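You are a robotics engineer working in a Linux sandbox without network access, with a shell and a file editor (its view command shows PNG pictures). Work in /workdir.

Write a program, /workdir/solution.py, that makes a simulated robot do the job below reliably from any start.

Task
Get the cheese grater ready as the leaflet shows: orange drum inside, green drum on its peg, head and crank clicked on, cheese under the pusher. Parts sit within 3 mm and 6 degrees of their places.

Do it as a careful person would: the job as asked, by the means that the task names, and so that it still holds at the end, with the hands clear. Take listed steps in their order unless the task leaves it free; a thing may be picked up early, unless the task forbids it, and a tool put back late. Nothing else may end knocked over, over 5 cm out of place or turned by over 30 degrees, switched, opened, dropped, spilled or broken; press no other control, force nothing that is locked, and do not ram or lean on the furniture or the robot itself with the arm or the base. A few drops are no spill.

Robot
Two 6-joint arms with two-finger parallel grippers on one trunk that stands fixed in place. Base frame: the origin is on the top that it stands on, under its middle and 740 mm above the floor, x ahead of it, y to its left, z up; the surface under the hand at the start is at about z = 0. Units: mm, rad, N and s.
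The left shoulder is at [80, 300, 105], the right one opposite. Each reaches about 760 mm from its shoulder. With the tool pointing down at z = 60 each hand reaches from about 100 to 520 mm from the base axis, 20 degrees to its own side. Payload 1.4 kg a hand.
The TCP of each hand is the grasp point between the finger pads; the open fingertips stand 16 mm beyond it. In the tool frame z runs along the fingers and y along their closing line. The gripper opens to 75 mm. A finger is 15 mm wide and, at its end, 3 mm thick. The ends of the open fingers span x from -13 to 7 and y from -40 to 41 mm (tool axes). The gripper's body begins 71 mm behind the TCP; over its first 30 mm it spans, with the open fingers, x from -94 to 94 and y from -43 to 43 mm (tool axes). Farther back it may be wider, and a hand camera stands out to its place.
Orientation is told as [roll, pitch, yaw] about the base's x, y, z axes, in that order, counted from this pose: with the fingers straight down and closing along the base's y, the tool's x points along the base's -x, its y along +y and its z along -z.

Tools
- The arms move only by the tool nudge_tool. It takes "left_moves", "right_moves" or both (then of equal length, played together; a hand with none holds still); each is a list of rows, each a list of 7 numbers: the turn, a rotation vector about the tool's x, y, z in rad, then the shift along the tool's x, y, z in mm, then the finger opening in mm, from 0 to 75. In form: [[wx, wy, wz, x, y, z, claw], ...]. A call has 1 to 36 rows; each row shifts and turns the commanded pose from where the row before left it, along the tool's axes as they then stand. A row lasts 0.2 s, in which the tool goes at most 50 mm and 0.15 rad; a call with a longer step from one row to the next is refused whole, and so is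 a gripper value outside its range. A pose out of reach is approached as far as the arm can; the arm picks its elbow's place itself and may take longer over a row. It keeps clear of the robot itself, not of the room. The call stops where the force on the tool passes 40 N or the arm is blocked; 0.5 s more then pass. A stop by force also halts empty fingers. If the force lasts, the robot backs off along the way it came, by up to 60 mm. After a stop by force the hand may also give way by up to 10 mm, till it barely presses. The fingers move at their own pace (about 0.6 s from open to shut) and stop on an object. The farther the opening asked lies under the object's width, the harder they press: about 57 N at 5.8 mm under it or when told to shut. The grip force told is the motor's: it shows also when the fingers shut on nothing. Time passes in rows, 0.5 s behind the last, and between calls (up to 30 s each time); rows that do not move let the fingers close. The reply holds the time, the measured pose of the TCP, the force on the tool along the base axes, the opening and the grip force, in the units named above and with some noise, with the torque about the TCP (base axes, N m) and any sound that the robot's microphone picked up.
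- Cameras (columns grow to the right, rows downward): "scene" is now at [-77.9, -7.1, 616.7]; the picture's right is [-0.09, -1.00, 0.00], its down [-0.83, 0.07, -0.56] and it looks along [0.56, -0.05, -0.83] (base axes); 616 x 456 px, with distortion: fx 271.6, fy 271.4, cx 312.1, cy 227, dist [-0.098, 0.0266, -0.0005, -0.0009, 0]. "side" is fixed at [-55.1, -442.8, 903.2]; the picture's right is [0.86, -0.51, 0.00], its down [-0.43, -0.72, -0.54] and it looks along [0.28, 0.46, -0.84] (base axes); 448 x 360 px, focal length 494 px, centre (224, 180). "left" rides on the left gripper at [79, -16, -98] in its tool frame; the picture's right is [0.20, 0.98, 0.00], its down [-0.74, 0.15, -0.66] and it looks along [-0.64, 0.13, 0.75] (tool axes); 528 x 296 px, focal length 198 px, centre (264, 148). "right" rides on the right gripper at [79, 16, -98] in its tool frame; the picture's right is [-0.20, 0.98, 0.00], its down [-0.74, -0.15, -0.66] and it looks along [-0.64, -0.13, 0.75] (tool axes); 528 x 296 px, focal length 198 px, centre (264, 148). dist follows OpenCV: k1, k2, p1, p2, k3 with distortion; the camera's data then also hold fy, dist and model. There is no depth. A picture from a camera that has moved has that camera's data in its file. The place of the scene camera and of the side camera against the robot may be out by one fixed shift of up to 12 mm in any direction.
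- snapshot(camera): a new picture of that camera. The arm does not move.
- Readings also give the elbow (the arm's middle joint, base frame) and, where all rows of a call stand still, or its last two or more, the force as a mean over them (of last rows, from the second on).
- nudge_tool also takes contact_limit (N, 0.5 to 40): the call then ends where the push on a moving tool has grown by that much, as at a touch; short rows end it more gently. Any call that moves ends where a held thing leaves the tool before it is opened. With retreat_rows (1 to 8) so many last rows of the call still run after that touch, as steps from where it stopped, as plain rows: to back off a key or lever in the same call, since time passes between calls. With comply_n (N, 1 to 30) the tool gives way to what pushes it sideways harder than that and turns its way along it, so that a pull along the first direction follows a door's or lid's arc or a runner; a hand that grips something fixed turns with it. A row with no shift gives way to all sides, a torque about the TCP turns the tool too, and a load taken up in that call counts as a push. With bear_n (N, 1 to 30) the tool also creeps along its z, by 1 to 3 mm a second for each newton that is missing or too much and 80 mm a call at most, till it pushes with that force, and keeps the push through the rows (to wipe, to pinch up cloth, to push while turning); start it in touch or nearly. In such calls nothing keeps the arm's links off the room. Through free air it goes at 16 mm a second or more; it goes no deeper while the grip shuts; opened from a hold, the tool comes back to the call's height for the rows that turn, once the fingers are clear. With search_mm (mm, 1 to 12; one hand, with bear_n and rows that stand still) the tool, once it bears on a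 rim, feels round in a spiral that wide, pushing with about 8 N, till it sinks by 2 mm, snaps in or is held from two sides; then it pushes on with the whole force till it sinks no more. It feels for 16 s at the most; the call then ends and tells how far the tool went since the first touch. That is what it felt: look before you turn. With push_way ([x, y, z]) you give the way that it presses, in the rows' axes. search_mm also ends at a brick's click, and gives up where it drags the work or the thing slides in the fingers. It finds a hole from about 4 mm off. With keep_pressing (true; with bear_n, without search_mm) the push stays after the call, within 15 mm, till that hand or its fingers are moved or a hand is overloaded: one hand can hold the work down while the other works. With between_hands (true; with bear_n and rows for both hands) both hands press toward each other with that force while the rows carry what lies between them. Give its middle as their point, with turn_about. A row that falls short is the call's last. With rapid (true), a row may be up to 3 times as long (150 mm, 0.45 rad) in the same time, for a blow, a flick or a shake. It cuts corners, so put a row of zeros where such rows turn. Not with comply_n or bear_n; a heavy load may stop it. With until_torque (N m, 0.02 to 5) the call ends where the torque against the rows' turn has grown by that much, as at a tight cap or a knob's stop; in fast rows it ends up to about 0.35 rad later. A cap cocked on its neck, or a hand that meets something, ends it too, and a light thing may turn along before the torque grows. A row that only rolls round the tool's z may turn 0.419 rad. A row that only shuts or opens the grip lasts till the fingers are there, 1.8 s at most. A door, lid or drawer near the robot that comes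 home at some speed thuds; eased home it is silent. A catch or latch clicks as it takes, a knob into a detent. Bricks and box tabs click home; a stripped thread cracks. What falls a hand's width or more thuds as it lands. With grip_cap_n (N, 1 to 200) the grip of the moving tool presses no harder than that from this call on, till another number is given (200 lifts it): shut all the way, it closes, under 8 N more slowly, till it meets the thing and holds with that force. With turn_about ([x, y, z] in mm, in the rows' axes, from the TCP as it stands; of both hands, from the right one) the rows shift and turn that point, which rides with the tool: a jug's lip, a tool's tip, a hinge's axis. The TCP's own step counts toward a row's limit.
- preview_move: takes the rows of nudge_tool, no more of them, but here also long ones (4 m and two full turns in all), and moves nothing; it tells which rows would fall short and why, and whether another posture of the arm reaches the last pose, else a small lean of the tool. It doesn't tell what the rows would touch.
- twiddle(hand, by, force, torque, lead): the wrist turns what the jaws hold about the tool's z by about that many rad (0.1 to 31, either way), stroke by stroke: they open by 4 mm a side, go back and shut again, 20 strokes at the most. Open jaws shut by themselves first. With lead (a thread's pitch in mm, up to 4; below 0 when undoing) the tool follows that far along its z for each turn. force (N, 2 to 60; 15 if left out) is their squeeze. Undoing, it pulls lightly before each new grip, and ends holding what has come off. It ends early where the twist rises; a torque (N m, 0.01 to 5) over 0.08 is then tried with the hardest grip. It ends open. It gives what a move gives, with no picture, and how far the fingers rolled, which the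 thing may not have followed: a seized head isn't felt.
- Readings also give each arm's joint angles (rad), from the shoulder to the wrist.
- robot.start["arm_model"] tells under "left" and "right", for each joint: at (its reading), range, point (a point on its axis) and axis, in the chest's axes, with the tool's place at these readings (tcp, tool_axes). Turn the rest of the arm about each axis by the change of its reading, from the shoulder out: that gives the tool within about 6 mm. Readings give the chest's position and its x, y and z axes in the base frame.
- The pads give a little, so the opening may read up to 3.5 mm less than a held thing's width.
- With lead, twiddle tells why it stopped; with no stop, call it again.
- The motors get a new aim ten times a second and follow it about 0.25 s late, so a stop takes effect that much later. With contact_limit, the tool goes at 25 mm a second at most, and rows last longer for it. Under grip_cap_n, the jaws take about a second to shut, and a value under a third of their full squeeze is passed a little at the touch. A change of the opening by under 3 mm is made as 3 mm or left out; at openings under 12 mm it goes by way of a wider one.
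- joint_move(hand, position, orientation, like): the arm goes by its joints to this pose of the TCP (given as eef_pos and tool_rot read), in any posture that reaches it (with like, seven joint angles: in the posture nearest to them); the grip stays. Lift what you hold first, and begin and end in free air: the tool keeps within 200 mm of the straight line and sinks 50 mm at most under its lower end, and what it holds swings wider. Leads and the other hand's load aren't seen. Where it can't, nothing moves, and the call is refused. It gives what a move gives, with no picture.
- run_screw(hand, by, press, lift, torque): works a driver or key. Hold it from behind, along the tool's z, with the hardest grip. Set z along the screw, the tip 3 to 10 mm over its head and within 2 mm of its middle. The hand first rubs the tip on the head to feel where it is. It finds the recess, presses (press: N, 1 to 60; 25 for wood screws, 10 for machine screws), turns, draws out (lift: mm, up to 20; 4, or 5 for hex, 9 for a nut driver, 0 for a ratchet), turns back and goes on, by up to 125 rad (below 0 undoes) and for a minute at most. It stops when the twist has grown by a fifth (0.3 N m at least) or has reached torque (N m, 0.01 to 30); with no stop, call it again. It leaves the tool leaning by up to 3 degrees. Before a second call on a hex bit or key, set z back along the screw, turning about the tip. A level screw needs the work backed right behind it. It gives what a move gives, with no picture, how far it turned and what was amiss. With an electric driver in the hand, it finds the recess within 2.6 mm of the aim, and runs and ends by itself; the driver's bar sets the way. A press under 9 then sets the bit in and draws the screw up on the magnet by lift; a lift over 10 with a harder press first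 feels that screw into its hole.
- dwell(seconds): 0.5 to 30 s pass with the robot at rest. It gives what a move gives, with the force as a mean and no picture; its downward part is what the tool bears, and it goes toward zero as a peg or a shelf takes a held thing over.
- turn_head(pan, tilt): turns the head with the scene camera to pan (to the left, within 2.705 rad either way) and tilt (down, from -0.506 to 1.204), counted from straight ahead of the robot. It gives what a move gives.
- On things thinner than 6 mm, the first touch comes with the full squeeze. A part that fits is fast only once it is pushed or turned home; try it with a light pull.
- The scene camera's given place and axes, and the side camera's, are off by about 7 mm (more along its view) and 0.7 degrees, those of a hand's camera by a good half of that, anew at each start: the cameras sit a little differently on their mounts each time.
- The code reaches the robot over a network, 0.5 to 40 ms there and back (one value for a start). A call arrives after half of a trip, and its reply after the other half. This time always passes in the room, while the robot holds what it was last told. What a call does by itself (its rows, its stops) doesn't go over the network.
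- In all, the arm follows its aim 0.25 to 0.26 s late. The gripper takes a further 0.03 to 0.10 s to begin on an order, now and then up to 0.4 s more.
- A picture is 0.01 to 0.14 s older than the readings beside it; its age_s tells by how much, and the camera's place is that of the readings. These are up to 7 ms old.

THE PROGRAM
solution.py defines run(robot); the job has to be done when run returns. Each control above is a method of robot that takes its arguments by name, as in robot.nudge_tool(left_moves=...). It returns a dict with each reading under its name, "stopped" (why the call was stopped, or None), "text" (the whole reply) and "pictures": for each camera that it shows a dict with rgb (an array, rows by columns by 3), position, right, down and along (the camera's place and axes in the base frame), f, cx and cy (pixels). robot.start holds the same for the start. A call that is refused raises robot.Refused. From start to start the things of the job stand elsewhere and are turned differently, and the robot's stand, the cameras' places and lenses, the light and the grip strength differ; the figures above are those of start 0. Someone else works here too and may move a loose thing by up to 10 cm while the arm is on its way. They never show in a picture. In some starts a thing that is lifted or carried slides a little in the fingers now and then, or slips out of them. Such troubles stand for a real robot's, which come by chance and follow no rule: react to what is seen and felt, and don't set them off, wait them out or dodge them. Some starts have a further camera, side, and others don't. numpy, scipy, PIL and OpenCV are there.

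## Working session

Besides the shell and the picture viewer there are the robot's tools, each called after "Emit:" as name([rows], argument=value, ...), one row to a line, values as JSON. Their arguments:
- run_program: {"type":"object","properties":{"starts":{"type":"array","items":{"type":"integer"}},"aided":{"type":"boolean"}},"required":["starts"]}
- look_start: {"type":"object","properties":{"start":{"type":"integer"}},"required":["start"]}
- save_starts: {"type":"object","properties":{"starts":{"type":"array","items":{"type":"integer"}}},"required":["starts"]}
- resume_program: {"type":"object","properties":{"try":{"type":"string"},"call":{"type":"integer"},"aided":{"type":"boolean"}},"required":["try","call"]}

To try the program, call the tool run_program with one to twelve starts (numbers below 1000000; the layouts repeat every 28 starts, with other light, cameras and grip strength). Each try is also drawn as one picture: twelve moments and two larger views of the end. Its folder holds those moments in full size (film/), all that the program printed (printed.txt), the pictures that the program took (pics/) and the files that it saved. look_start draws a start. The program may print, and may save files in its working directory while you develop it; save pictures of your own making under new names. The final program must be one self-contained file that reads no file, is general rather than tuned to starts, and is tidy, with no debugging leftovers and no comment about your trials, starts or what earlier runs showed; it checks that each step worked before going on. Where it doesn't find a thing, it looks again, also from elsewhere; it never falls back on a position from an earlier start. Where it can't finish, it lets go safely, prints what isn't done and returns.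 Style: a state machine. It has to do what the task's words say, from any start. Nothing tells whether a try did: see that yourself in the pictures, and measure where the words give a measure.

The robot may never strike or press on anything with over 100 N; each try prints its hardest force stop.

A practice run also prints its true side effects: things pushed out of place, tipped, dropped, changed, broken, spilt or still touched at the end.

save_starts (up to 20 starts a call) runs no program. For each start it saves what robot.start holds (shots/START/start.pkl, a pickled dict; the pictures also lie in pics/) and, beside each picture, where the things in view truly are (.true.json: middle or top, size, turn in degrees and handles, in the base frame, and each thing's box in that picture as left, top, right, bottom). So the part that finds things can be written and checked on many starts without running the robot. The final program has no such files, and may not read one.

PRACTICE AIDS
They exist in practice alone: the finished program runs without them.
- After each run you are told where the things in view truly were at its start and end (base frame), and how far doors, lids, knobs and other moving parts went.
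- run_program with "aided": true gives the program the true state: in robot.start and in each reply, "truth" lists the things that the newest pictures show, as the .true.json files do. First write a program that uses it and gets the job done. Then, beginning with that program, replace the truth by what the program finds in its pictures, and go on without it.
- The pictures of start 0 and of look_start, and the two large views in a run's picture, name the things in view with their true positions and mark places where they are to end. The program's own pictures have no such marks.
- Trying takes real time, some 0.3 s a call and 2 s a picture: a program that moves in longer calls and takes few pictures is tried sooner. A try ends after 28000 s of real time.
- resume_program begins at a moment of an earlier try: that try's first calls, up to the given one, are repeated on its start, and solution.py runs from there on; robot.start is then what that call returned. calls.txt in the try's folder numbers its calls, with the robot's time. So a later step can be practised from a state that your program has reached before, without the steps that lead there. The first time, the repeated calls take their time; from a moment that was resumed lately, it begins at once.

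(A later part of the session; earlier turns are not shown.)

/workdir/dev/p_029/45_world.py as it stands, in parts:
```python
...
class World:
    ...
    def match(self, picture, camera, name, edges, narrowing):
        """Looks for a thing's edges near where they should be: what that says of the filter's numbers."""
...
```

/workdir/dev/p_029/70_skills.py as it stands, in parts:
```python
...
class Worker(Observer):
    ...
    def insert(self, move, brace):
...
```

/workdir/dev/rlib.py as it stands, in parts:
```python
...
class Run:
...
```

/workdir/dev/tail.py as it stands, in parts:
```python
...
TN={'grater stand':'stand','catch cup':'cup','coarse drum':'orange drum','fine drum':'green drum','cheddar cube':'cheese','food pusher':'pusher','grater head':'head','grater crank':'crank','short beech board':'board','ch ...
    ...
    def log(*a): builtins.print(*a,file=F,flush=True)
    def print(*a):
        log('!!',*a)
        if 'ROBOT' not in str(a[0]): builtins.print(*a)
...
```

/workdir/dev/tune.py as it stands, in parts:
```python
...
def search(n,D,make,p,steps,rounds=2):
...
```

```bash
cd /workdir/dev; cat rlib.py; sed -n '/\[302\] crank/,/\[332\]/p' ../runs/029_start49/trace.txt | cut -c1-150
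```

```text
"""replay of dev runs"""
from vlib import *
class Run:
    def __init__(s,run,start):
        s.dir=f'/workdir/runs/{int(run):03d}_start{start}'
        s.log,s.snaps=pickle.load(open(s.dir+'/log.pkl','rb'))
        s.G={c:balancing_gains(cv2.imdecode(d['rgb'],1)) for c,d in s.log[0][2]['pictures'].items()}
    def pic(s,c,i,po):
        d=s.log[i][2]['pictures'][c]; p=Picture(c,{**d,'rgb':cv2.imdecode(d['rgb'],1)},s.G[c],{h:Posture(*v) for h,v in po.items()}); p.index=i; return p
    def at(s,i,tag='after'):
        t,k,w,P=[x for x in s.snaps if x[1]>=i and x[0].startswith(tag)][0]
        W=World([]); vars(W).update(pickle.loads(w)); W.postures={h:Posture(*v) for h,v in W.postures.items()}; s.watched=[n for n in t[7:].split(',') if n]
        return W,[s.pic(*p) for p in P]
    def truth(s,i):
        tr={}
        for _,_,r in s.log[:i+1]:
            for t in r.get('truth') or []:
                if t['name'] in TN: tr[TN[t['name']]]=t
        return tr
if __name__=='__main__':
    # rlib.py run start idx[:name[:radius[:x,y,z]]] ...
    R=Run(*sys.argv[1:3]); ims=[]
    for a in sys.argv[3:]:
        a=a.split(':'); w,P=R.at(int(a[0]))
        for p in P:
            if len(a)==1: ims.append(overlay(w,p,text=f'{p.index} {p.camera}')); continue
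            n=[n for n in SHAPES if n.startswith(a[1])][0]; rad=float(a[2]) if len(a)>2 else SHAPES[n].mesh.radius*1.2
            c=apply(inv(w.camera(p)[0])@w.pose(n),eval(a[3]) if len(a)>3 else SHAPES[n].mesh.centre); u=p.pixels(c); r=rad*p.f/c[2]
            if c[2]>10 and (u>0).all() and (u<p.size).all():
                ims.append(overlay(w,p,None,200/r,(*(u-r),*(u+r)),text=f'{p.index} {p.camera}'))
                if os.environ.get('RAW'): ims.append(overlay(w,p,['leaflet'],200/r,(*(u-r),*(u+r)),gain=float(os.environ['RAW']),text=' '))
    mont(ims,min(len(ims),3 if len(a)==1 else 4),'/workdir/dev/v.png')
  [302] crank 0.85/148 aside(-1.0 0.2 -0.2) out -1.1 ang 0.4 TRUE(0.2 1.8 -0.1) err(0.1 0.7 1.2) dyaw -6.8 tilt 89.8/89
  [302] head 0.78/285 aside(0.0 0.3 0.0) out 0.4 ang 0.9 TRUE(-0.2 0.1 0.1) err(0.0 1.5 1.3) dyaw 0.7 tilt 0.2/0
    push 2.5
      ft left [1.2, 2.4, 1.7] [0.08, 0.13, 0.07] want (0.9 3.4 0.0)
      ft right [-1.3, -0.6, 1.6] [-0.09, 0.03, -0.06] want (-0.6 -2.4 -0.3)
  [305] crank 0.86/149 aside(-1.0 0.2 0.6) out -3.1 ang 0.3 TRUE(1.2 3.8 0.9) err(-0.3 0.8 0.9) dyaw 120.1 tilt 90.1/89
  [305] head 0.76/291 aside(0.1 0.3 0.0) out 0.4 ang 0.9 TRUE(-0.2 0.1 0.1) err(0.1 1.5 1.3) dyaw 0.7 tilt 0.2/0
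    push 2.5
      ft right [-0.7, -2.7, 3.1] [-0.03, 0.08, 0.02] want (-0.6 -2.4 -0.3)
      ft right [-0.9, -1.7, -1.2] [0.03, 0.01, -0.05] want (-0.6 -2.4 -0.3)
  [309] crank 0.85/149 aside(-0.8 0.2 -0.2) out -3.0 ang 0.4 TRUE(1.2 3.8 -0.1) err(-0.3 0.5 1.2) dyaw -91.2 tilt 89.9/89
  [309] head 0.75/290 aside(0.1 0.3 0.0) out 0.4 ang 0.9 TRUE(-0.2 0.1 0.1) err(0.1 1.5 1.3) dyaw 0.7 tilt 0.3/0
    push 6.0
      ft left [-0.4, 4.9, -2.3] [0.03, 0.05, 0.03] want (1.7 6.8 0.0)
      ft right [-3.1, -5.0, 2.1] [-0.05, 0.06, -0.08] want (-1.5 -5.8 -0.3)
      ft right [-2.6, -5.1, -2.9] [0.03, -0.05, -0.08] want (-1.5 -5.8 -0.3)
  [313] crank 0.85/149 aside(-1.0 0.3 0.1) out -3.2 ang 0.4 TRUE(1.2 3.8 -0.1) err(-0.4 1.0 1.4) dyaw -172.2 tilt 90.2/89
  [313] head 0.76/294 aside(0.1 0.3 0.0) out 0.5 ang 0.9 TRUE(-0.2 0.1 0.1) err(0.1 1.5 1.4) dyaw 0.7 tilt 0.3/0
    push 10.9
      ft left [-0.1, 9.9, -1.5] [0.06, 0.03, 0.05] want (2.9 11.5 0.0)
      ft right [-2.4, -11.7, -0.4] [-0.06, 0.09, -0.03] want (-2.7 -10.6 -0.3)
      ft right [-3.1, -10.6, -2.2] [-0.09, 0.01, -0.18] want (-2.7 -10.6 -0.3)
  [317] crank 0.81/148 aside(-1.1 0.3 0.3) out -3.5 ang 0.6 TRUE(1.2 3.8 0.9) err(-0.6 1.4 0.6) dyaw -153.1 tilt 90.2/90
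  [317] head 0.73/289 aside(0.1 0.2 0.0) out 0.5 ang 0.9 TRUE(-0.2 0.1 0.1) err(0.1 1.5 1.4) dyaw 0.7 tilt 0.3/0
    push 17.8
      ft left [0.9, 15.3, -0.4] [0.13, 0.02, 0.1] want (4.6 18.2 0.1)
      ft right [-5.6, -17.3, 0.1] [-0.11, 0.07, -0.24] want (-4.4 -17.2 -0.4)
      ft right [-5.0, -15.3, -2.9] [-0.17, -0.02, -0.31] want (-4.4 -17.2 -0.4)
  [321] crank 0.80/148 aside(-1.1 0.3 0.7) out -4.4 ang 0.4 TRUE(0.2 3.8 0.9) err(-0.2 1.2 1.0) dyaw 179.3 tilt 90.3/89
  [321] head 0.75/307 aside(0.1 0.2 0.0) out 0.5 ang 0.9 TRUE(0.8 1.1 0.1) err(-0.8 0.5 1.4) dyaw 0.7 tilt 0.2/1
    push 27.4
      ft left [2.9, 24.0, -1.4] [0.09, 0.01, 0.22] want (7.0 27.5 0.1)
      ft right [-7.7, -25.8, -0.4] [-0.26, 0.14, -0.33] want (-6.7 -26.5 -0.4)
      ft right [-7.8, -24.3, -1.0] [-0.29, 0.07, -0.44] want (-6.7 -26.5 -0.4)
  [325] crank 0.76/129 aside(-1.2 0.3 1.2) out -3.4 ang 1.0 TRUE(0.2 3.8 1.9) err(-0.8 0.0 0.8) dyaw -69.6 tilt 89.7/89
  [325] head 0.73/314 aside(0.1 0.2 0.0) out 0.6 ang 0.9 TRUE(0.8 1.1 0.1) err(-0.7 0.5 1.4) dyaw 0.8 tilt 0.1/1
    push 28.0
!!   [326] ROBOT stopped in row 5 (right hand): the arm was blocked; the commanded pose is now the measured one []
  [328] crank 0.87/148 aside(-1.0 0.3 -6.4) out 8.5 ang 4.2 TRUE(-2.8 -8.2 -5.1) err(-0.5 -1.2 1.5) dyaw -10.0 tilt 86.2/87 LOW orange drum:0.39/288
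  [328] head 0.76/285 aside(0.2 0.2 0.0) out 0.6 ang 0.8 TRUE(-0.2 1.1 0.1) err(0.2 0.5 1.3) dyaw 0.8 tilt 0.2/1
  [332] orange drum 0.47/295 aside(0.2 -0.0 -0.2) out 12.4 ang 2.2 TRUE(4.4 15.5 -0.7) err(-0.6 -2.1 0.7) dyaw 0.0 tilt 87.9/88
```

```bash
cd /workdir; cat p/30_body.py p/65_plans.py
```

```text
# ---------------------------------------------------------------- driving the arms

STIFFNESS = np.array([80.0, 80, 80, 10, 10, 10])
# How far friction makes each joint trail its aim, and how that grows with each N m that it bears.
FRICTION_LAG, LAG_PER_TORQUE = np.array([(3.9, 4.2, 4.2, 10, 7.3, 5.9), (1.2, 1.33, 1.0, 0, 6, 6)]) / 1000
FORCE_STEP = 2.0
Posture = namedtuple("Posture", "q way width torque")


class Trouble(Exception):
    """A step did not go as planned."""


class Stopped(Trouble):
    """The robot cut a move short."""


class NoWay(Trouble):
    """The planner sees no way to do something."""


class Arm:
    """One arm's readings, and what it has been told: joint angles, opening, and the force it is to exert."""

    def __init__(self, hand, reading):
        self.hand, self.way, self.trim = hand, np.zeros(6), np.zeros(6)
        self.force, self.force_now, self.force_at = np.zeros(3), np.zeros(3), np.zeros(3)
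        self.read(reading)
        self.aim, self.goal, self.claw = self.q, self.q, min(OPEN, self.width)

    def read(self, reading):
        tool = shift(reading[self.hand + "_eef_pos"])
        tool[:3, :3] = Rotation.from_euler("xyz", reading[self.hand + "_tool_rot"]).as_matrix() @ TOOL_DOWN[:3, :3]
        by_pose, by_joints = inverse(self.hand, tool), joints_from_reading(self.hand, reading[self.hand + "_joint angles"])
        self.q = by_joints + 0.7 * np.clip(by_pose - by_joints, -0.004, 0.004)
        self.width = reading[self.hand + "_grip_width"]

    def load(self, q):
        return joint_torques(self.hand, q, self.force_now, apply(forward(self.hand, q), self.force_at))

    def posture(self):
        return Posture(self.q, self.way, self.width, own_weight_torques(self.hand, self.q) - self.load(self.q))

    def row_to(self, before, q):
        """The row that brings the soft joints to q against friction and load."""
        self.goal, self.way = q, np.clip(self.way + (q - before) / 0.003, -1, 1)
        missing = self.force - self.force_now
        self.force_now = self.force_now + unit(missing) * min(norm(missing), FORCE_STEP)
        lag = FRICTION_LAG + LAG_PER_TORQUE * abs(own_weight_torques(self.hand, q) - self.load(q))
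        aim = q + self.way * lag + self.load(q) / STIFFNESS + self.trim
        aim = np.clip(aim, JOINT_LOW + 0.012, JOINT_HIGH - 0.012)
        while True:
            step = to_step(inv(forward(self.hand, self.aim)) @ forward(self.hand, aim))
            if norm(step[:3]) < 0.149 and norm(step[3:]) < 49.5:
                self.aim = aim
                return [*map(float, step), float(self.claw)]
            aim = aim + 0.1 * (self.aim - aim)


def paced(hand, corners, speed=1.0):
    """Joint angles, one set a row, along straight lines through the corners, starting and ending gently."""
    fine = np.vstack([np.linspace(a, b, 16)[:-1] for a, b in zip(corners, corners[1:])] + [corners[-1]])
    tools = forward(hand, fine)
    steps = to_step(inv(tools[:-1]) @ tools[1:])
    rows = np.max([norm(steps[:, :3]) / 0.125, norm(steps[:, 3:]) / 38, abs(np.diff(fine, axis=0)).max(1) / 0.18], axis=0)
    along = np.r_[0, np.cumsum(rows + 1e-9)] / speed
    n = int(along[-1] + 3) if along[-1] > 0.4 else 1
    pace = np.minimum(np.minimum(np.arange(1, n + 1), np.arange(n, 0, -1)), 3)
    marks = np.cumsum(pace) / pace.sum() * along[-1]
    return np.column_stack([np.interp(marks, along, column) for column in fine.T])


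class Body:
    """The robot's controls."""

    def __init__(self, robot):
        self.robot, self.heard = robot, ""
        self.arms = {hand: Arm(hand, robot.start) for hand in HANDS}
        self.gains = {camera: balancing_gains(data["rgb"]) for camera, data in robot.start["pictures"].items()}
        self.fixed_cameras = [camera for camera in self.gains if camera not in HANDS]

    def postures(self):
        return {hand: arm.posture() for hand, arm in self.arms.items()}

    def send(self, rows, **options):
        self.heard = ""
        try:
            reply = self.robot.nudge_tool(**{hand + "_moves": moves for hand, moves in rows.items()}, **options)
        except self.robot.Refused as refusal:
            raise Trouble(f"a move was refused: {refusal}") from None
        self.heard, stop = str(reply.get("heard")), reply["stopped"]
        for hand, arm in self.arms.items():
            arm.read(reply)
            if reply["stopped"] or any(key.startswith(hand) and "reach" in key for key in reply):
                if not stop and joint_distance(arm.q, arm.goal) > 20:
                    stop = f"the {hand} arm fell short"
                arm.aim, arm.goal, arm.force_now = arm.q, arm.q, np.zeros(3)
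        if stop:
            raise Stopped(stop)

    def play(self, paths):
        """Runs the arms through their lists of joint angles together, while their forces build up, and rests for a row."""
        ramps = {hand: [arm.goal] * math.ceil(norm(arm.force - arm.force_now) / FORCE_STEP - 0.01) for hand, arm in self.arms.items()}
        n = max(map(len, [*paths.values(), *ramps.values()])) + 1
        paths = {hand: path for hand, path in {**ramps, **paths}.items() if len(path)}
        paths = {hand: np.vstack([self.arms[hand].q, path, *[path[-1]] * (n - len(path))]) for hand, path in paths.items()}
        for first in range(0, n, 36):
            self.send({hand: [self.arms[hand].row_to(*path[k:k + 2]) for k in range(first, min(n, first + 36))]
                       for hand, path in paths.items()})

    def set_claw(self, hand, opening, squeeze=200):
        self.arms[hand].claw = float(opening)
        self.send({hand: [[0, 0, 0, 0, 0, 0, float(opening)]] * 3}, grip_cap_n=squeeze)

    def pictures(self, cameras):
        postures = self.postures()
        pictures = [Picture(camera, self.robot.snapshot(camera=camera)["pictures"][camera], self.gains[camera], postures)
                    for camera in cameras]
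        for hand, arm in self.arms.items():
            arm.q = postures[hand].q
        return pictures


# ---------------------------------------------------------------- choosing hands, grips and resting places

STAND_OFF, LIFT, REGRASP_COST = 60.0, 45.0, 3.0
BACK = shift(0, 0, -STAND_OFF)

# One pick and place: the part's poses at both ends are the twins that go with the grip.
Move = namedtuple("Move", "name hand grip source target seated cost")


def shortfall(value, least, ample):
    """0 from ample upward, rising to 1 at the least that will do, and endless below that."""
    return np.where(value < least, np.inf, np.clip((ample - value) / (ample - least), 0, 1) ** 2)


def place_of(world, name):
    return world.pose(SEATS[name].host) @ SEATS[name].pose


def final_place(name, site):
    """A part's pose in the finished grater, with the stand at a site."""
    return site if name == "stand" else final_place(SEATS[name].host, site) @ SEATS[name].pose


def lone_space(world, hand):
    """The space of an arm while the other one is parked."""
    return Space(world, hand, PARKED * MIRROR[OTHER[hand]])


def way_out(name, T):
    """The direction in which a part at pose T leaves its seat."""
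    return (T @ inv(SEATS[name].pose))[:3, :3] @ SEATS[name].out


def grip_costs(space, name, poses, seated=False, push=0.0, thorough=True):
    """For each pose of a part and each grip, the cost of taking or leaving it there, and the twin that is best for that."""
    shape, seat = SHAPES[name], SEATS[name]
    tools = poses[:, None, None] @ shape.twins[:, None] @ np.array([grip.pose for grip in shape.grips])
    costs = np.full(tools.shape[:3], np.inf)
    out = way_out(name, poses[0]) if seated else Z
    tools = shift(out * seat.short * seated) @ tools
    index = np.nonzero((tools[..., 2, 2] < 0.2) & (joint_room(space.joints(tools)) > 0.04))
    tools, openings = tools[index], np.array([grip.opening for grip in shape.grips])[index[2]]
    travel = seat.depth + seat.lead - seat.short if seated else LIFT
    raised = np.stack([shift(out * travel / 2) @ tools, shift(out * travel) @ tools])
    q = np.vstack([space.joints(tools[None]), space.joints_leaning(np.stack([tools @ shift(0, 0, -STAND_OFF / 3), tools @ BACK])),
                   space.joints(raised) if seated else space.joints_leaning(raised)])
    cost = 3.5 * shortfall(joint_room(q).min(0), 0.025, 0.25) + 2 * shortfall(q[..., 2].min(0), 0, 1.0)
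    cost += np.array([grip.cost for grip in shape.grips])[index[2]] + 0.15 * abs(q[0, :, 5])
    balls = hand_balls(space.hand, openings)
    cost += shortfall((apply(tools, balls[..., :3])[..., 2] - balls[..., 3]).min(1), 0, 1)
    fit = np.flatnonzero(cost < np.inf)
    if thorough and len(fit):
        space = space.but(**{name: shift(out * seat.short * seated) @ poses[0]})
        close, widths = ("board", name, seated and seat.host), np.array([grip.width for grip in shape.grips])[index[2]]
        room = np.min([space.but(**{name: None}).clearance(q[0, fit], widths[fit], SHAPES),
                       *[space.clearance(each[fit], openings[fit], close) for each in q]], axis=0)
        cost[fit] += 8 * shortfall(room, 0, 28) + 20 * shortfall(room, 0, 6)
        for k in fit if push > 10 else ():
            tip = apply(poses[0], seat.tip)
            give = joint_torques(space.hand, q[0, k], -out * push, tip) / STIFFNESS
            cost[k] += 3 * shortfall(joint_room(q[0, k] + give), 0.02, 0.2) + 2 * norm(give)
            cost[k] += shortfall(-norm(cross(tools[k, :3, 3] - tip, out)), -25, -10)
    costs[index] = cost
    return costs.min(1), costs.argmin(1)


def footprint(name, T):
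    """Discs (x, y, 0, radius) that cover the outline of a thing as seen from above."""
    corners = cv2.convexHull(np.float32(apply(T, SHAPES[name].solid.vertices)[:, :2]))[:, 0]
    outline = np.vstack([np.linspace(a, b, int(norm(b - a) / 15) + 2) for a, b in zip(corners, np.roll(corners, 1, axis=0))])
    middle = (corners.min(0) + corners.max(0)) / 2
    return np.vstack([np.c_[outline, np.zeros((len(outline), 2))], (*middle, 0, norm(outline - middle).min())])


def resting_places(space, name, track):
    """Poses in which a part could be put down, on the roomiest flat spots that the arms reach well.

    They are clear of the stand's track and of the room that the hands need at its end.
    """
    shape, board = SHAPES[name], space.things["board"]
    keep_clear = [np.c_[apply(T, rectangle(110, 90, 0)), np.full(4, 62)] for T in track[::2]]
    keep_clear += [np.c_[apply(T, ball_row((-150, -35, 0), (130, -35, 0), 4)), np.full(4, 60)] for T in track[-1:]]
    spots = grid(np.arange(170, 531, 15), np.arange(-570, 481, 15), [0])
    edge = Prism.beyond(*(abs(apply(inv(board), spots)) - SHAPES["board"].mesh.half).T[:2])
    spots[:, 2] = BOARD_TOP * (edge < 0)
    others = space.but(**{name: None, "board": None})
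    taken = np.vstack([footprint(other, T) for other, T in others.things.items()] + [TRUNK_BALLS, *keep_clear]) * (1, 1, 0, 1)
    room = np.minimum(ball_gaps(spots * (1, 1, 0), taken), (space.walls - 50 - spots[:, :2]).min(1))
    reach, places = np.array([norm(spots - base[:3, 3]) for base in BASE.values()]), []
    for rest in shape.rests:
        points = apply(rest, shape.mesh.vertices)
        radius, foot = norm(points[:, :2]).max(), norm(points[points[:, 2] < BOARD_TOP + 3, :2]).max()
        costs = shortfall(room - radius, 12, 100) + shortfall(abs(edge) - foot, 6, 50) / 5 + abs(reach - 370).min(0) / 300
        costs += shortfall(-edge, -170, -90)
        turns = list(distinct(shape, all_round(12) @ rest, 5, 0.01))
        for k in range(10):
            best = (costs + (k % 2) * reach.max(0) / 200).argmin()
            if costs[best] < np.inf:
                places += [shift(spots[best]) @ T for T in turns]
                costs[norm(spots - spots[best]) < 70] = np.inf
    return np.array(places).reshape(-1, 4, 4)


def standing_out(world, name):
    """How far a part's leading point is aside of its way into the seat, and how far it still has to go."""
    place = place_of(world, name)
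    offset, out = apply(SHAPES[name].twin_near(world.pose(name), place) - place, SEATS[name].tip), way_out(name, place)
    return offset - out * (offset @ out), offset @ out


def in_seat(world, name, margin=0.0):
    """Whether a part sticks in its seat, all the way or not, or stands within a margin before it."""
    if name not in SEATS or not world.local.keys() >= {name, SEATS[name].host}:
        return False
    (aside, out), angle = standing_out(world, name), SHAPES[name].mismatch(world.pose(name), place_of(world, name))[1]
    return norm(aside) < 9 + margin and abs(out) < SEATS[name].depth + 3 * margin and angle < 0.25


def plan_move(world, name, shunned, track=()):
    """The first move of the cheapest chain that brings a part to its seat or, given the stand's track, out of the way."""
    shape, spaces, aside = SHAPES[name], [lone_space(world, hand) for hand in HANDS], len(track) > 0
    seat = final_place(name, track[-1]) if aside else place_of(world, name)
    poses = np.vstack([[shape.twin_near(world.pose(name), seat), seat], resting_places(spaces[0], name, track)])

    def rate(rows, **how):
        rated = [grip_costs(space, name, poses[rows], **how) for space in spaces]
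        costs[rows], twins[rows] = (np.hstack(both) for both in zip(*rated))

    costs, twins = np.full((len(poses), 2 * len(shape.grips)), np.inf), np.zeros((len(poses), 2 * len(shape.grips)), int)
    rate([0], seated=in_seat(world, name))
    rate([1], seated=True, push=SEATS[name].push, thorough=not aside)
    for hand, grip in shunned:
        alike = [norm(to_step(inv(grip.pose) @ each.pose) / spread(0.3, 15)) < 1 for each in shape.grips]
        costs[0].reshape(2, -1)[HANDS.index(hand), alike] += 3
    if aside or (costs[0] + costs[1]).min() > costs[0].min() + costs[1].min() + REGRASP_COST:
        for rows in np.array_split(np.arange(2, len(poses)), 10):
            rate(rows, thorough=False)
    goals, rated = np.where(np.arange(len(poses)) == 1, 0, np.inf), {0, 1}
    if aside:
        goals = np.r_[np.inf, np.inf, np.minimum((costs[2:] + costs[1]).min(1), 2 * REGRASP_COST)]
    while True:
        chain, total = cheapest_chain(costs, goals)
        if total == np.inf:
            raise NoWay(f"no way to grip and place the {name}")
        fresh = {row for _, row in chain} - rated
        if not fresh:
            break
        for row in fresh:
            rate([row])
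        rated |= fresh
    column, row = chain[0]
    hand, grip = divmod(column, len(shape.grips))
    ends = [poses[end] @ shape.twins[twins[end, column]] for end in (0, row)]
    return Move(name, HANDS[hand], shape.grips[grip], *ends, row == 1, total)


def cheapest_chain(costs, goals):
    """Grips (columns) and poses (rows) that lead from the first row to a goal in at most three moves, and their cost."""
    layers = [goals]
    for _ in range(2):
        onward = (costs + (costs + layers[-1][:, None]).min(0)).min(1) + REGRASP_COST
        layers.append(np.minimum(goals, np.r_[np.inf, np.inf, onward[2:]]))
    chain, totals, row = [], [], 0
    for remaining in layers[::-1]:
        options = costs[row] + costs + remaining[:, None]
        row, column = np.unravel_index(options.argmin(), options.shape)
        chain.append((column, row))
        totals.append(options.min())
        if goals[row] == remaining[row]:
            return chain, totals[0]


def hemmed_in(world, todo, site):
    """The parts that will be hard to grip once the grater has grown, at a site, up to their step."""
    spaces, built = [lone_space(world, hand) for hand in HANDS], {"stand": site}
    for name in todo:
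        now, later = (min(grip_costs(space.but(**things), name, world.pose(name)[None])[0].min() for space in spaces)
                      for things in ({}, built))
        if later > now + REGRASP_COST and not in_seat(world, name):
            yield name
        built[name] = final_place(name, site)


def plan_or_make_room(world, name, shunned, track=()):
    """A move for a part or, where there is none, one that takes a loose neighbour away from it."""
    try:
        return plan_move(world, name, shunned[name], track)
    except NoWay:
        gaps = {other: SHAPES[name].distance(world.pose(name), part_balls(other, world.pose(other))[:, :3]).min()
                for other in SEATS if other != name and not in_seat(world, other)}
        for other in sorted((other for other in gaps if gaps[other] < 120), key=gaps.get):
            with suppress(NoWay):
                return plan_move(world, other, shunned[other], [world.pose(name), *(track if len(track) else [world.pose("stand")])])
        raise


def plan_brace(world, name, hand):
    """A grip by which a hand can hold a seated part against a push."""
    shape, seat = SHAPES[name], place_of(world, name)
    (costs,), (twins,) = grip_costs(lone_space(world, hand), name, seat[None], seated=True, push=SEATS["crank"].push)
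    if costs.min() == np.inf:
        raise NoWay(f"no way to hold the {name}")
    return Move(name, hand, shape.grips[costs.argmin()], *[seat @ shape.twins[twins[costs.argmin()]]] * 2, True, costs.min())


def plan_view(world, hand, point, along, busy):
    """Joint angles from which a free hand sees a point from the side, across the directions `along`, or None.

    `busy` lists the postures that the other arm will take meanwhile.
    """
    space, rng, n = Space(world, hand), np.random.default_rng(0), 6000
    for q in busy:
        space.avoid_other(world, q)
    cameras = np.tile(SAME, (n, 1, 1))
    cameras[:, :3, :3] = Rotation.random(n, rng).as_matrix()
    cameras = shift(point) @ cameras @ shift(-rng.uniform((-0.25, -0.35, 1), (0.25, 0, 1), (n, 3)) * rng.uniform(150, 320, (n, 1)))
    q = space.joints(cameras @ inv(CAMERA[hand]))
    q, rays = q[joint_room(q) > 0.1], cameras[joint_room(q) > 0.1, :3, 3] - point
    sight = point + unit(rays)[:, None] * np.linspace(65, norm(rays), 10).T[..., None]
    blocked = np.minimum(space.gaps(sight, 0), ball_gaps(sight, space.balls)).min(1)
    costs = (norm(rays) / 200 + 1.5 * ((unit(rays) @ np.transpose(along)) ** 2).sum(1) + shortfall(blocked, 0, 30)
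             + shortfall(space.clearance(q, OPEN), 22, 45) + shortfall(q[:, 2], 0.5, 1.0))
    return q[costs.argmin()] if np.isfinite(costs).any() else None


# ---------------------------------------------------------------- where the stand should be

StandPlan = namedtuple("StandPlan", "move track blockers")
BEST_SITE, SITE_LEEWAY = np.array([310, 0, -103 * DEG]), np.array([80, 65, 12 * DEG])
STAND_LIFT, TRACK_POSES = 30.0, 19


def site_cost(world, T):
    """How ill a pose of the stand suits the arms, which work on the head from both ends. It must be level on the board."""
    corners = apply(inv(world.pose("board")) @ T, rectangle(190, 170, 0))
    if (abs(corners[:, :2]) > SHAPES["board"].mesh.half[:2]).any() or abs(corners[:, 2] - BOARD_TOP).max() > 7:
        return np.inf
    return norm((np.r_[T[:2, 3], heading(T)] - BEST_SITE) / SITE_LEEWAY) ** 2


def stand_tracks(world):
    """Ways over the table from where the stand is to sites that suit, each with the cost of its site."""
    now, t = world.pose("stand"), np.linspace(0, 1, TRACK_POSES)
    for x, y, yaw in BEST_SITE + SITE_LEEWAY * grid(np.linspace(-1, 0.8, 10), np.linspace(-1.2, 0.8, 6), (-0.7, 0, 0.7)):
        site = shift(x, y, BOARD_TOP) @ turn("z", yaw)
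        cost = max(site_cost(world, shift(slip, 0, 0) @ site) for slip in (-12, 12))
        for early, late in ((0, 1), (0.5, 1), (0, 0.5)) if cost < 2.2 else ():
            turned, moved = np.interp(t, (early, late), (0, 1)), np.interp(t, (1 - late, 1 - early), (0, 1))
            places = np.c_[now[:2, 3] + np.outer(moved, site[:2, 3] - now[:2, 3]), np.full(len(t), BOARD_TOP)]
            yield cost, shift(places) @ turn("z", heading(now) + turned * wrap(yaw - heading(now)))


def carrying_costs(space, start, track, most):
    """For each grip, the cost of carrying the stand along a track. Those that cost too much anyway are not checked."""
    holds = SHAPES["stand"].grips
    poses = np.array([grip.pose for grip in holds])[:, None]
    ends = np.array([start, track[-1]]) @ poses
    q = np.hstack([space.joints(ends), space.joints(shift(0, 0, STAND_LIFT) @ track @ poses), space.joints_leaning(ends @ BACK)])
    costs = [grip.cost for grip in holds] + 3.5 * shortfall(joint_room(q).min(1), 0.025, 0.25)
    for k in np.argsort(costs):
        costs[k] += 4 * shortfall(space.clearance(q[k], OPEN).min(), 4, 28) if costs[k] < most else np.inf
        most = min(most, costs[k])
    return costs


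def plan_stand(world):
    """How to carry the stand to a good site, or else half of the way, and which parts have to make way first."""
    shape, options = SHAPES["stand"], []
    loose = sorted((name for name in SEATS if not in_seat(world, name)), key=lambda name: -SHAPES[name].mesh.radius)
    outlines = {name: footprint(name, world.pose(name)) for name in loose}
    outlines["fixed"] = np.vstack([TRUNK_BALLS[TRUNK_BALLS[:, 2] < 100], footprint("leaflet", world.pose("leaflet"))])
    for cost, track in stand_tracks(world):
        gaps = {name: np.array([shape.prisms[0].distance(T, balls[:, :3] * (1, 1, 0) + 20 * Z) - balls[:, 3] for T in track]).min(1)
                for name, balls in outlines.items()}
        blockers = [name for name, gap in gaps.items() if gap.min() < min(14, gap[0] - 1) or gap[-1] < 25]
        if "fixed" not in blockers:
            cramped = sum(shortfall(gap[1:].min(), -50, 60) for name, gap in gaps.items() if name not in blockers)
            options.append((cost + cramped + 2 * len(blockers), len(options), track, blockers))
    for length in (TRACK_POSES, TRACK_POSES // 2):
        best, least = None, np.inf
        for cost, _, track, blockers in sorted(options)[:12]:
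            for hand in HANDS if site_cost(world, track[length - 1]) < np.inf else ():
                space = lone_space(world, hand).but(stand=None, **dict.fromkeys(blockers))
                costs = cost + carrying_costs(space, world.pose("stand"), track[:length], least - cost)
                if costs.min() < least:
                    least, grip = costs.min(), shape.grips[costs.argmin()]
                    move = Move("stand", hand, grip, world.pose("stand"), track[length - 1], False, least)
                    best = StandPlan(move, track[:length], blockers)
        if best:
            return best
    raise NoWay("no way to move the stand")
```

```bash
cd /workdir/dev; cat > /tmp/t.py <<'E'
import sys; sys.path.insert(0,'/workdir/dev')
from rlib import *
R=Run(29,49)
last=None
for i in range(260,345):
    n,a,r=R.log[i]
    for t in r.get('truth') or []:
        if TN.get(t['name'])=='orange drum':
            d={k:v for k,v in t.items() if k not in('name','box','boxes')}
            if d!=last: print(i,n,d, r.get('left_grip_width'), r.get('left_eef_pos'))
            last=d
E
OMP_NUM_THREADS=1 python3 /tmp/t.py | cut -c1-260; RAW=1.3 python3 rlib.py 29 49 270:ora:70 299:ora:70 321:ora:70 328:ora:70
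```

```text
260 nudge_tool {'centre': [269.0, -28.0, 155.0], 'size': [58.0, 58.0, 121.0], 'yaw': -15.0, 'tilt': 90, 'foot_top_z': [114.0, 197.0]} 75.0 [227.3, 335.9, 290.4]
266 nudge_tool {'centre': [269.0, -27.0, 155.0], 'size': [58.0, 58.0, 121.0], 'yaw': -15.0, 'tilt': 90, 'foot_top_z': [114.0, 196.0]} 62.2 [278.8, 32.5, 163.9]
286 nudge_tool {'centre': [269.0, -27.0, 155.0], 'size': [58.0, 58.0, 121.0], 'yaw': -14.0, 'tilt': 90, 'foot_top_z': [114.0, 196.0]} 62.2 [277.8, 32.0, 164.2]
289 nudge_tool {'centre': [269.0, -27.0, 155.0], 'size': [58.0, 58.0, 121.0], 'yaw': -15.0, 'tilt': 90, 'foot_top_z': [114.0, 197.0]} 62.2 [277.8, 32.0, 164.2]
293 nudge_tool {'centre': [270.0, -24.0, 155.0], 'size': [58.0, 58.0, 121.0], 'yaw': -14.0, 'tilt': 90, 'foot_top_z': [114.0, 197.0]} 62.2 [277.7, 31.9, 164.2]
297 nudge_tool {'centre': [270.0, -22.0, 155.0], 'size': [58.0, 58.0, 121.0], 'yaw': -15.0, 'tilt': 89, 'foot_top_z': [114.0, 197.0]} 62.2 [277.7, 31.9, 164.2]
303 nudge_tool {'centre': [270.0, -21.0, 156.0], 'size': [58.0, 58.0, 121.0], 'yaw': -14.0, 'tilt': 89, 'foot_top_z': [113.0, 198.0]} 62.2 [277.4, 31.5, 164.3]
306 nudge_tool {'centre': [270.0, -21.0, 155.0], 'size': [58.0, 58.0, 121.0], 'yaw': -14.0, 'tilt': 89, 'foot_top_z': [114.0, 197.0]} 62.2 [277.4, 31.5, 164.3]
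307 nudge_tool {'centre': [270.0, -21.0, 155.0], 'size': [58.0, 58.0, 121.0], 'yaw': -15.0, 'tilt': 89, 'foot_top_z': [114.0, 197.0]} 62.2 [277.4, 31.5, 164.3]
311 nudge_tool {'centre': [270.0, -21.0, 155.0], 'size': [58.0, 58.0, 121.0], 'yaw': -15.0, 'tilt': 89, 'foot_top_z': [113.0, 197.0]} 62.2 [277.3, 30.9, 164.6]
315 nudge_tool {'centre': [270.0, -20.0, 155.0], 'size': [58.0, 58.0, 121.0], 'yaw': -14.0, 'tilt': 89, 'foot_top_z': [113.0, 198.0]} 62.2 [276.8, 30.3, 164.6]
318 nudge_tool {'centre': [271.0, -20.0, 155.0], 'size': [58.0, 58.0, 121.0], 'yaw': -14.0, 'tilt': 89, 'foot_top_z': [113.0, 198.0]} 62.2 [276.1, 29.1, 165.3]
319 nudge_tool {'centre': [271.0, -20.0, 156.0], 'size': [58.0, 58.0, 121.0], 'yaw': -14.0, 'tilt': 88, 'foot_top_z': [113.0, 198.0]} 62.2 [276.2, 29.1, 165.3]
323 nudge_tool {'centre': [271.0, -20.0, 156.0], 'size': [58.0, 58.0, 121.0], 'yaw': -14.0, 'tilt': 88, 'foot_top_z': [112.0, 199.0]} 62.2 [275.7, 27.1, 166.1]
326 nudge_tool {'centre': [271.0, -20.0, 155.0], 'size': [58.0, 58.0, 121.0], 'yaw': -14.0, 'tilt': 90, 'foot_top_z': [114.0, 196.0]} 62.2 [278.1, 32.8, 163.9]
328 snapshot {'centre': [271.0, -19.0, 155.0], 'size': [58.0, 58.0, 121.0], 'yaw': -14.0, 'tilt': 89, 'foot_top_z': [113.0, 197.0]} None None
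329 nudge_tool {'centre': [273.0, -12.0, 156.0], 'size': [58.0, 58.0, 121.0], 'yaw': -13.0, 'tilt': 88, 'foot_top_z': [112.0, 199.0]} 62.2 [279.4, 33.4, 164.0]
330 nudge_tool {'centre': [273.0, -12.0, 156.0], 'size': [58.0, 58.0, 121.0], 'yaw': -13.0, 'tilt': 88, 'foot_top_z': [113.0, 199.0]} 62.2 [276.7, 31.2, 164.9]
333 nudge_tool {'centre': [272.0, -13.0, 156.0], 'size': [58.0, 58.0, 121.0], 'yaw': -13.0, 'tilt': 89, 'foot_top_z': [114.0, 199.0]} 62.2 [275.9, 30.4, 166.0]
334 nudge_tool {'centre': [272.0, -13.0, 156.0], 'size': [58.0, 58.0, 121.0], 'yaw': -13.0, 'tilt': 89, 'foot_top_z': [115.0, 198.0]} 62.2 [275.2, 30.0, 166.5]
337 nudge_tool {'centre': [272.0, -14.0, 157.0], 'size': [58.0, 58.0, 121.0], 'yaw': -13.0, 'tilt': 90, 'foot_top_z': [115.0, 198.0]} 62.2 [274.5, 29.0, 167.3]
338 nudge_tool {'centre': [272.0, -14.0, 157.0], 'size': [58.0, 58.0, 121.0], 'yaw': -14.0, 'tilt': 91, 'foot_top_z': [115.0, 198.0]} 62.2 [274.3, 28.9, 168.0]
342 nudge_tool {'centre': [272.0, -13.0, 156.0], 'size': [58.0, 58.0, 121.0], 'yaw': -14.0, 'tilt': 91, 'foot_top_z': [114.0, 199.0]} 62.2 [274.1, 28.8, 168.1]
```

View /workdir/dev/v.png

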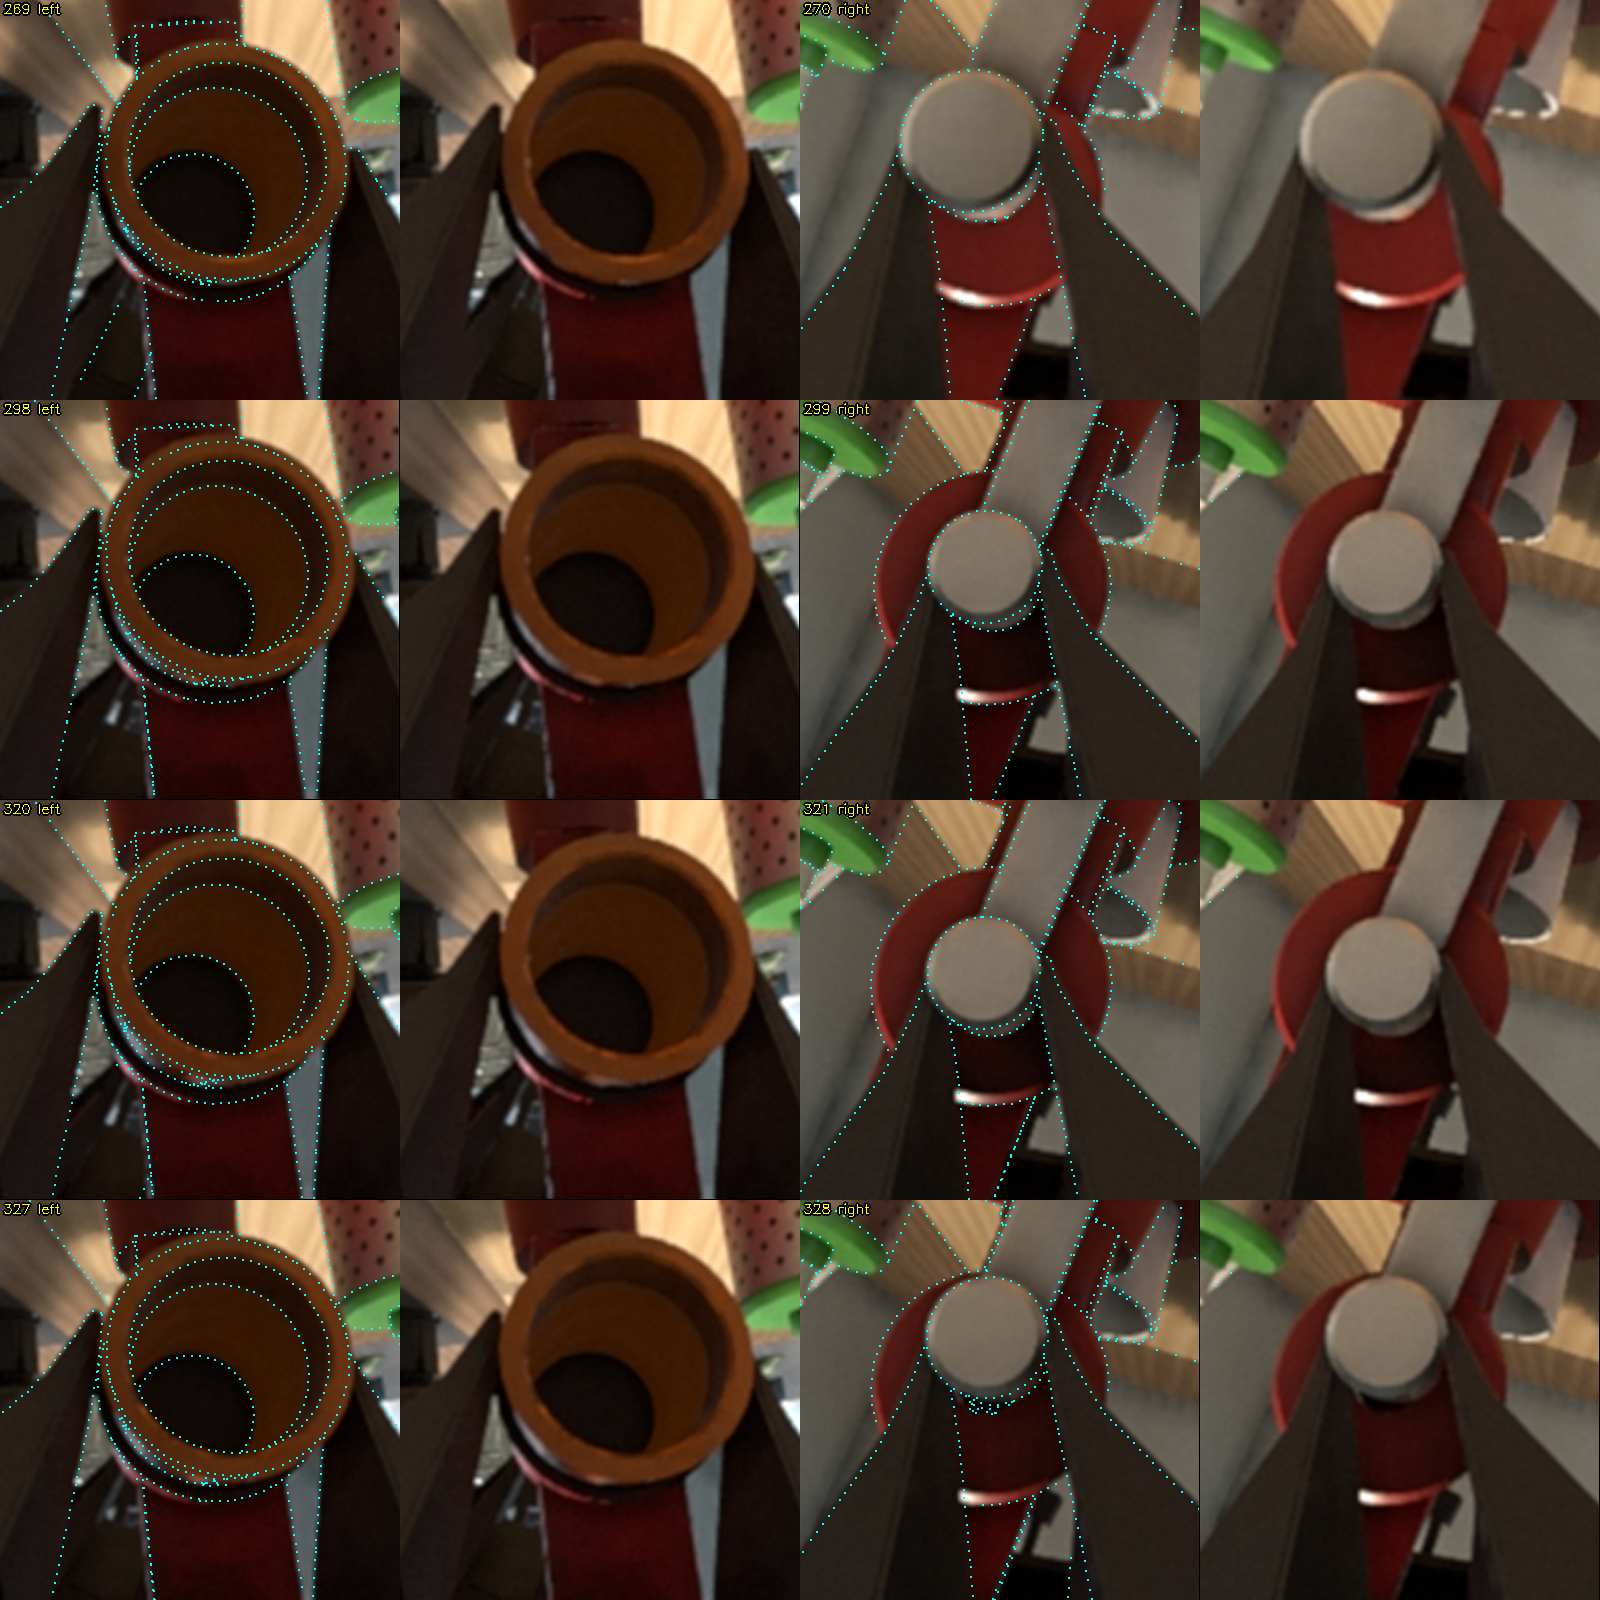

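```bash
cd /workdir; cat > /tmp/t.py <<'E'
import re,glob,collections,numpy as np
D=collections.defaultdict(list)
for f in sorted(glob.glob('runs/02[5-9]_*/trace.txt')):
    cur=None;st=None
    for l in open(f):
        m=re.match(r'TAKE \[\d+\] t=\S+ cpu=\S+ (.*) (left|right) seated.* w(\d+) ',l)
        if m: cur=(m[1],int(m[3]))
        if l.startswith('FIT'): cur=('brace',58)
        m=re.search(r'claw \w+ 0 -> ([\d.]+)',l)
        if m and cur: D[cur].append((round(float(m[1])-cur[1],1),f[5:8]+'_'+f.split('start')[1].split('/')[0]))
for k,v in sorted(D.items()):
    v.sort(); print(k,len(v),v[:3],np.median([a for a,_ in v]),v[-4:])
E
python3 /tmp/t.py; grep -n "orange drum" p/20_shapes.py
```

```text
('brace', 58) 60 [(-2.6, '025_15'), (-2.6, '025_16'), (-2.6, '026_25')] -1.5 [(-0.9, '029_61'), (-0.8, '025_1'), (-0.8, '026_1'), (4.2, '029_49')]
('cheese', 36) 68 [(-0.6, '025_12'), (-0.6, '026_26'), (-0.6, '028_29')] -0.4 [(0.0, '028_39'), (0.1, '026_25'), (0.7, '025_15'), (16.2, '028_40')]
('crank', 22) 16 [(-1.5, '025_10'), (-1.5, '026_23'), (-1.5, '026_27')] -1.4 [(-1.3, '027_12'), (-1.3, '027_35'), (-1.3, '029_52'), (-1.3, '029_56')]
('crank', 26) 66 [(-1.6, '025_1'), (-1.6, '025_4'), (-1.6, '025_6')] -1.3 [(-1.0, '028_34'), (-1.0, '029_44'), (-1.0, '029_53'), (-0.7, '025_11')]
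('cup', 4) 96 [(-0.6, '028_47'), (-0.6, '028_48'), (-0.5, '026_16')] 0.5 [(0.9, '028_40'), (0.9, '029_46'), (1.1, '027_36'), (1.1, '028_34')]
('green drum', 54) 67 [(-1.7, '028_34'), (-1.6, '025_11'), (-1.6, '025_16')] -1.3 [(-1.0, '029_64'), (-1.0, '029_65'), (-0.9, '027_30'), (-0.9, '028_29')]
('head', 34) 4 [(1.4, '026_26'), (1.7, '027_36'), (1.7, '029_54')] 1.7 [(1.4, '026_26'), (1.7, '027_36'), (1.7, '029_54'), (1.8, '029_64')]
('head', 44) 1 [(1.6, '028_48')] 1.6 [(1.6, '028_48')]
('head', 45) 81 [(0.4, '025_11'), (0.4, '025_11'), (0.4, '026_24')] 0.6 [(0.6, '029_65'), (0.7, '025_7'), (0.8, '029_56'), (0.9, '025_4')]
('head', 51) 23 [(0.5, '025_18'), (0.5, '026_25'), (0.5, '026_27')] 0.6 [(0.7, '027_41'), (0.7, '028_43'), (0.7, '029_46'), (0.8, '026_23')]
('orange drum', 54) 97 [(-1.6, '026_26'), (-1.6, '026_27'), (-1.5, '025_4')] -1.2 [(-0.7, '026_27'), (-0.7, '026_3'), (-0.7, '027_35'), (-0.7, '028_39')]
('orange drum', 58) 74 [(-2.6, '025_16'), (-2.6, '025_7'), (-2.6, '026_25')] -1.3 [(-1.0, '028_30'), (-1.0, '029_49'), (-1.0, '029_63'), (-0.9, '027_41')]
('pusher', 38) 1 [(5.9, '027_12')] 5.9 [(5.9, '027_12')]
('pusher', 46) 46 [(-1.1, '027_36'), (-1.1, '028_29'), (-1.1, '028_43')] -0.9 [(-0.7, '026_25'), (5.3, '027_12'), (5.3, '027_12'), (5.7, '027_12')]
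('pusher', 52) 32 [(-1.1, '026_19'), (-1.1, '028_30'), (-1.1, '028_40')] -0.95 [(-0.8, '028_30'), (-0.8, '029_50'), (-0.7, '026_26'), (-0.5, '028_37')]
('pusher', 64) 3 [(-1.1, '028_37'), (-0.8, '028_37'), (-0.8, '029_65')] -0.8 [(-1.1, '028_37'), (-0.8, '028_37'), (-0.8, '029_65')]
('stand', 51) 63 [(-0.4, '025_1'), (-0.4, '026_1'), (-0.4, '028_30')] 0.2 [(0.7, '029_63'), (0.8, '025_4'), (0.9, '029_63'), (1.0, '028_42')]
347:SHAPES = {"stand": stand_shape(), "green drum": drum_shape(GREEN), "board": board_shape(), "orange drum": drum_shape(ORANGE),
361:         "orange drum": Seat("head", BARREL @ shift(0, 0, -59), -X, (0, 0, 92.6), 77, 45, 0, 7, 4, 1.5),
366:CLICK_ON = {"head": None, "crank": "orange drum"}
```

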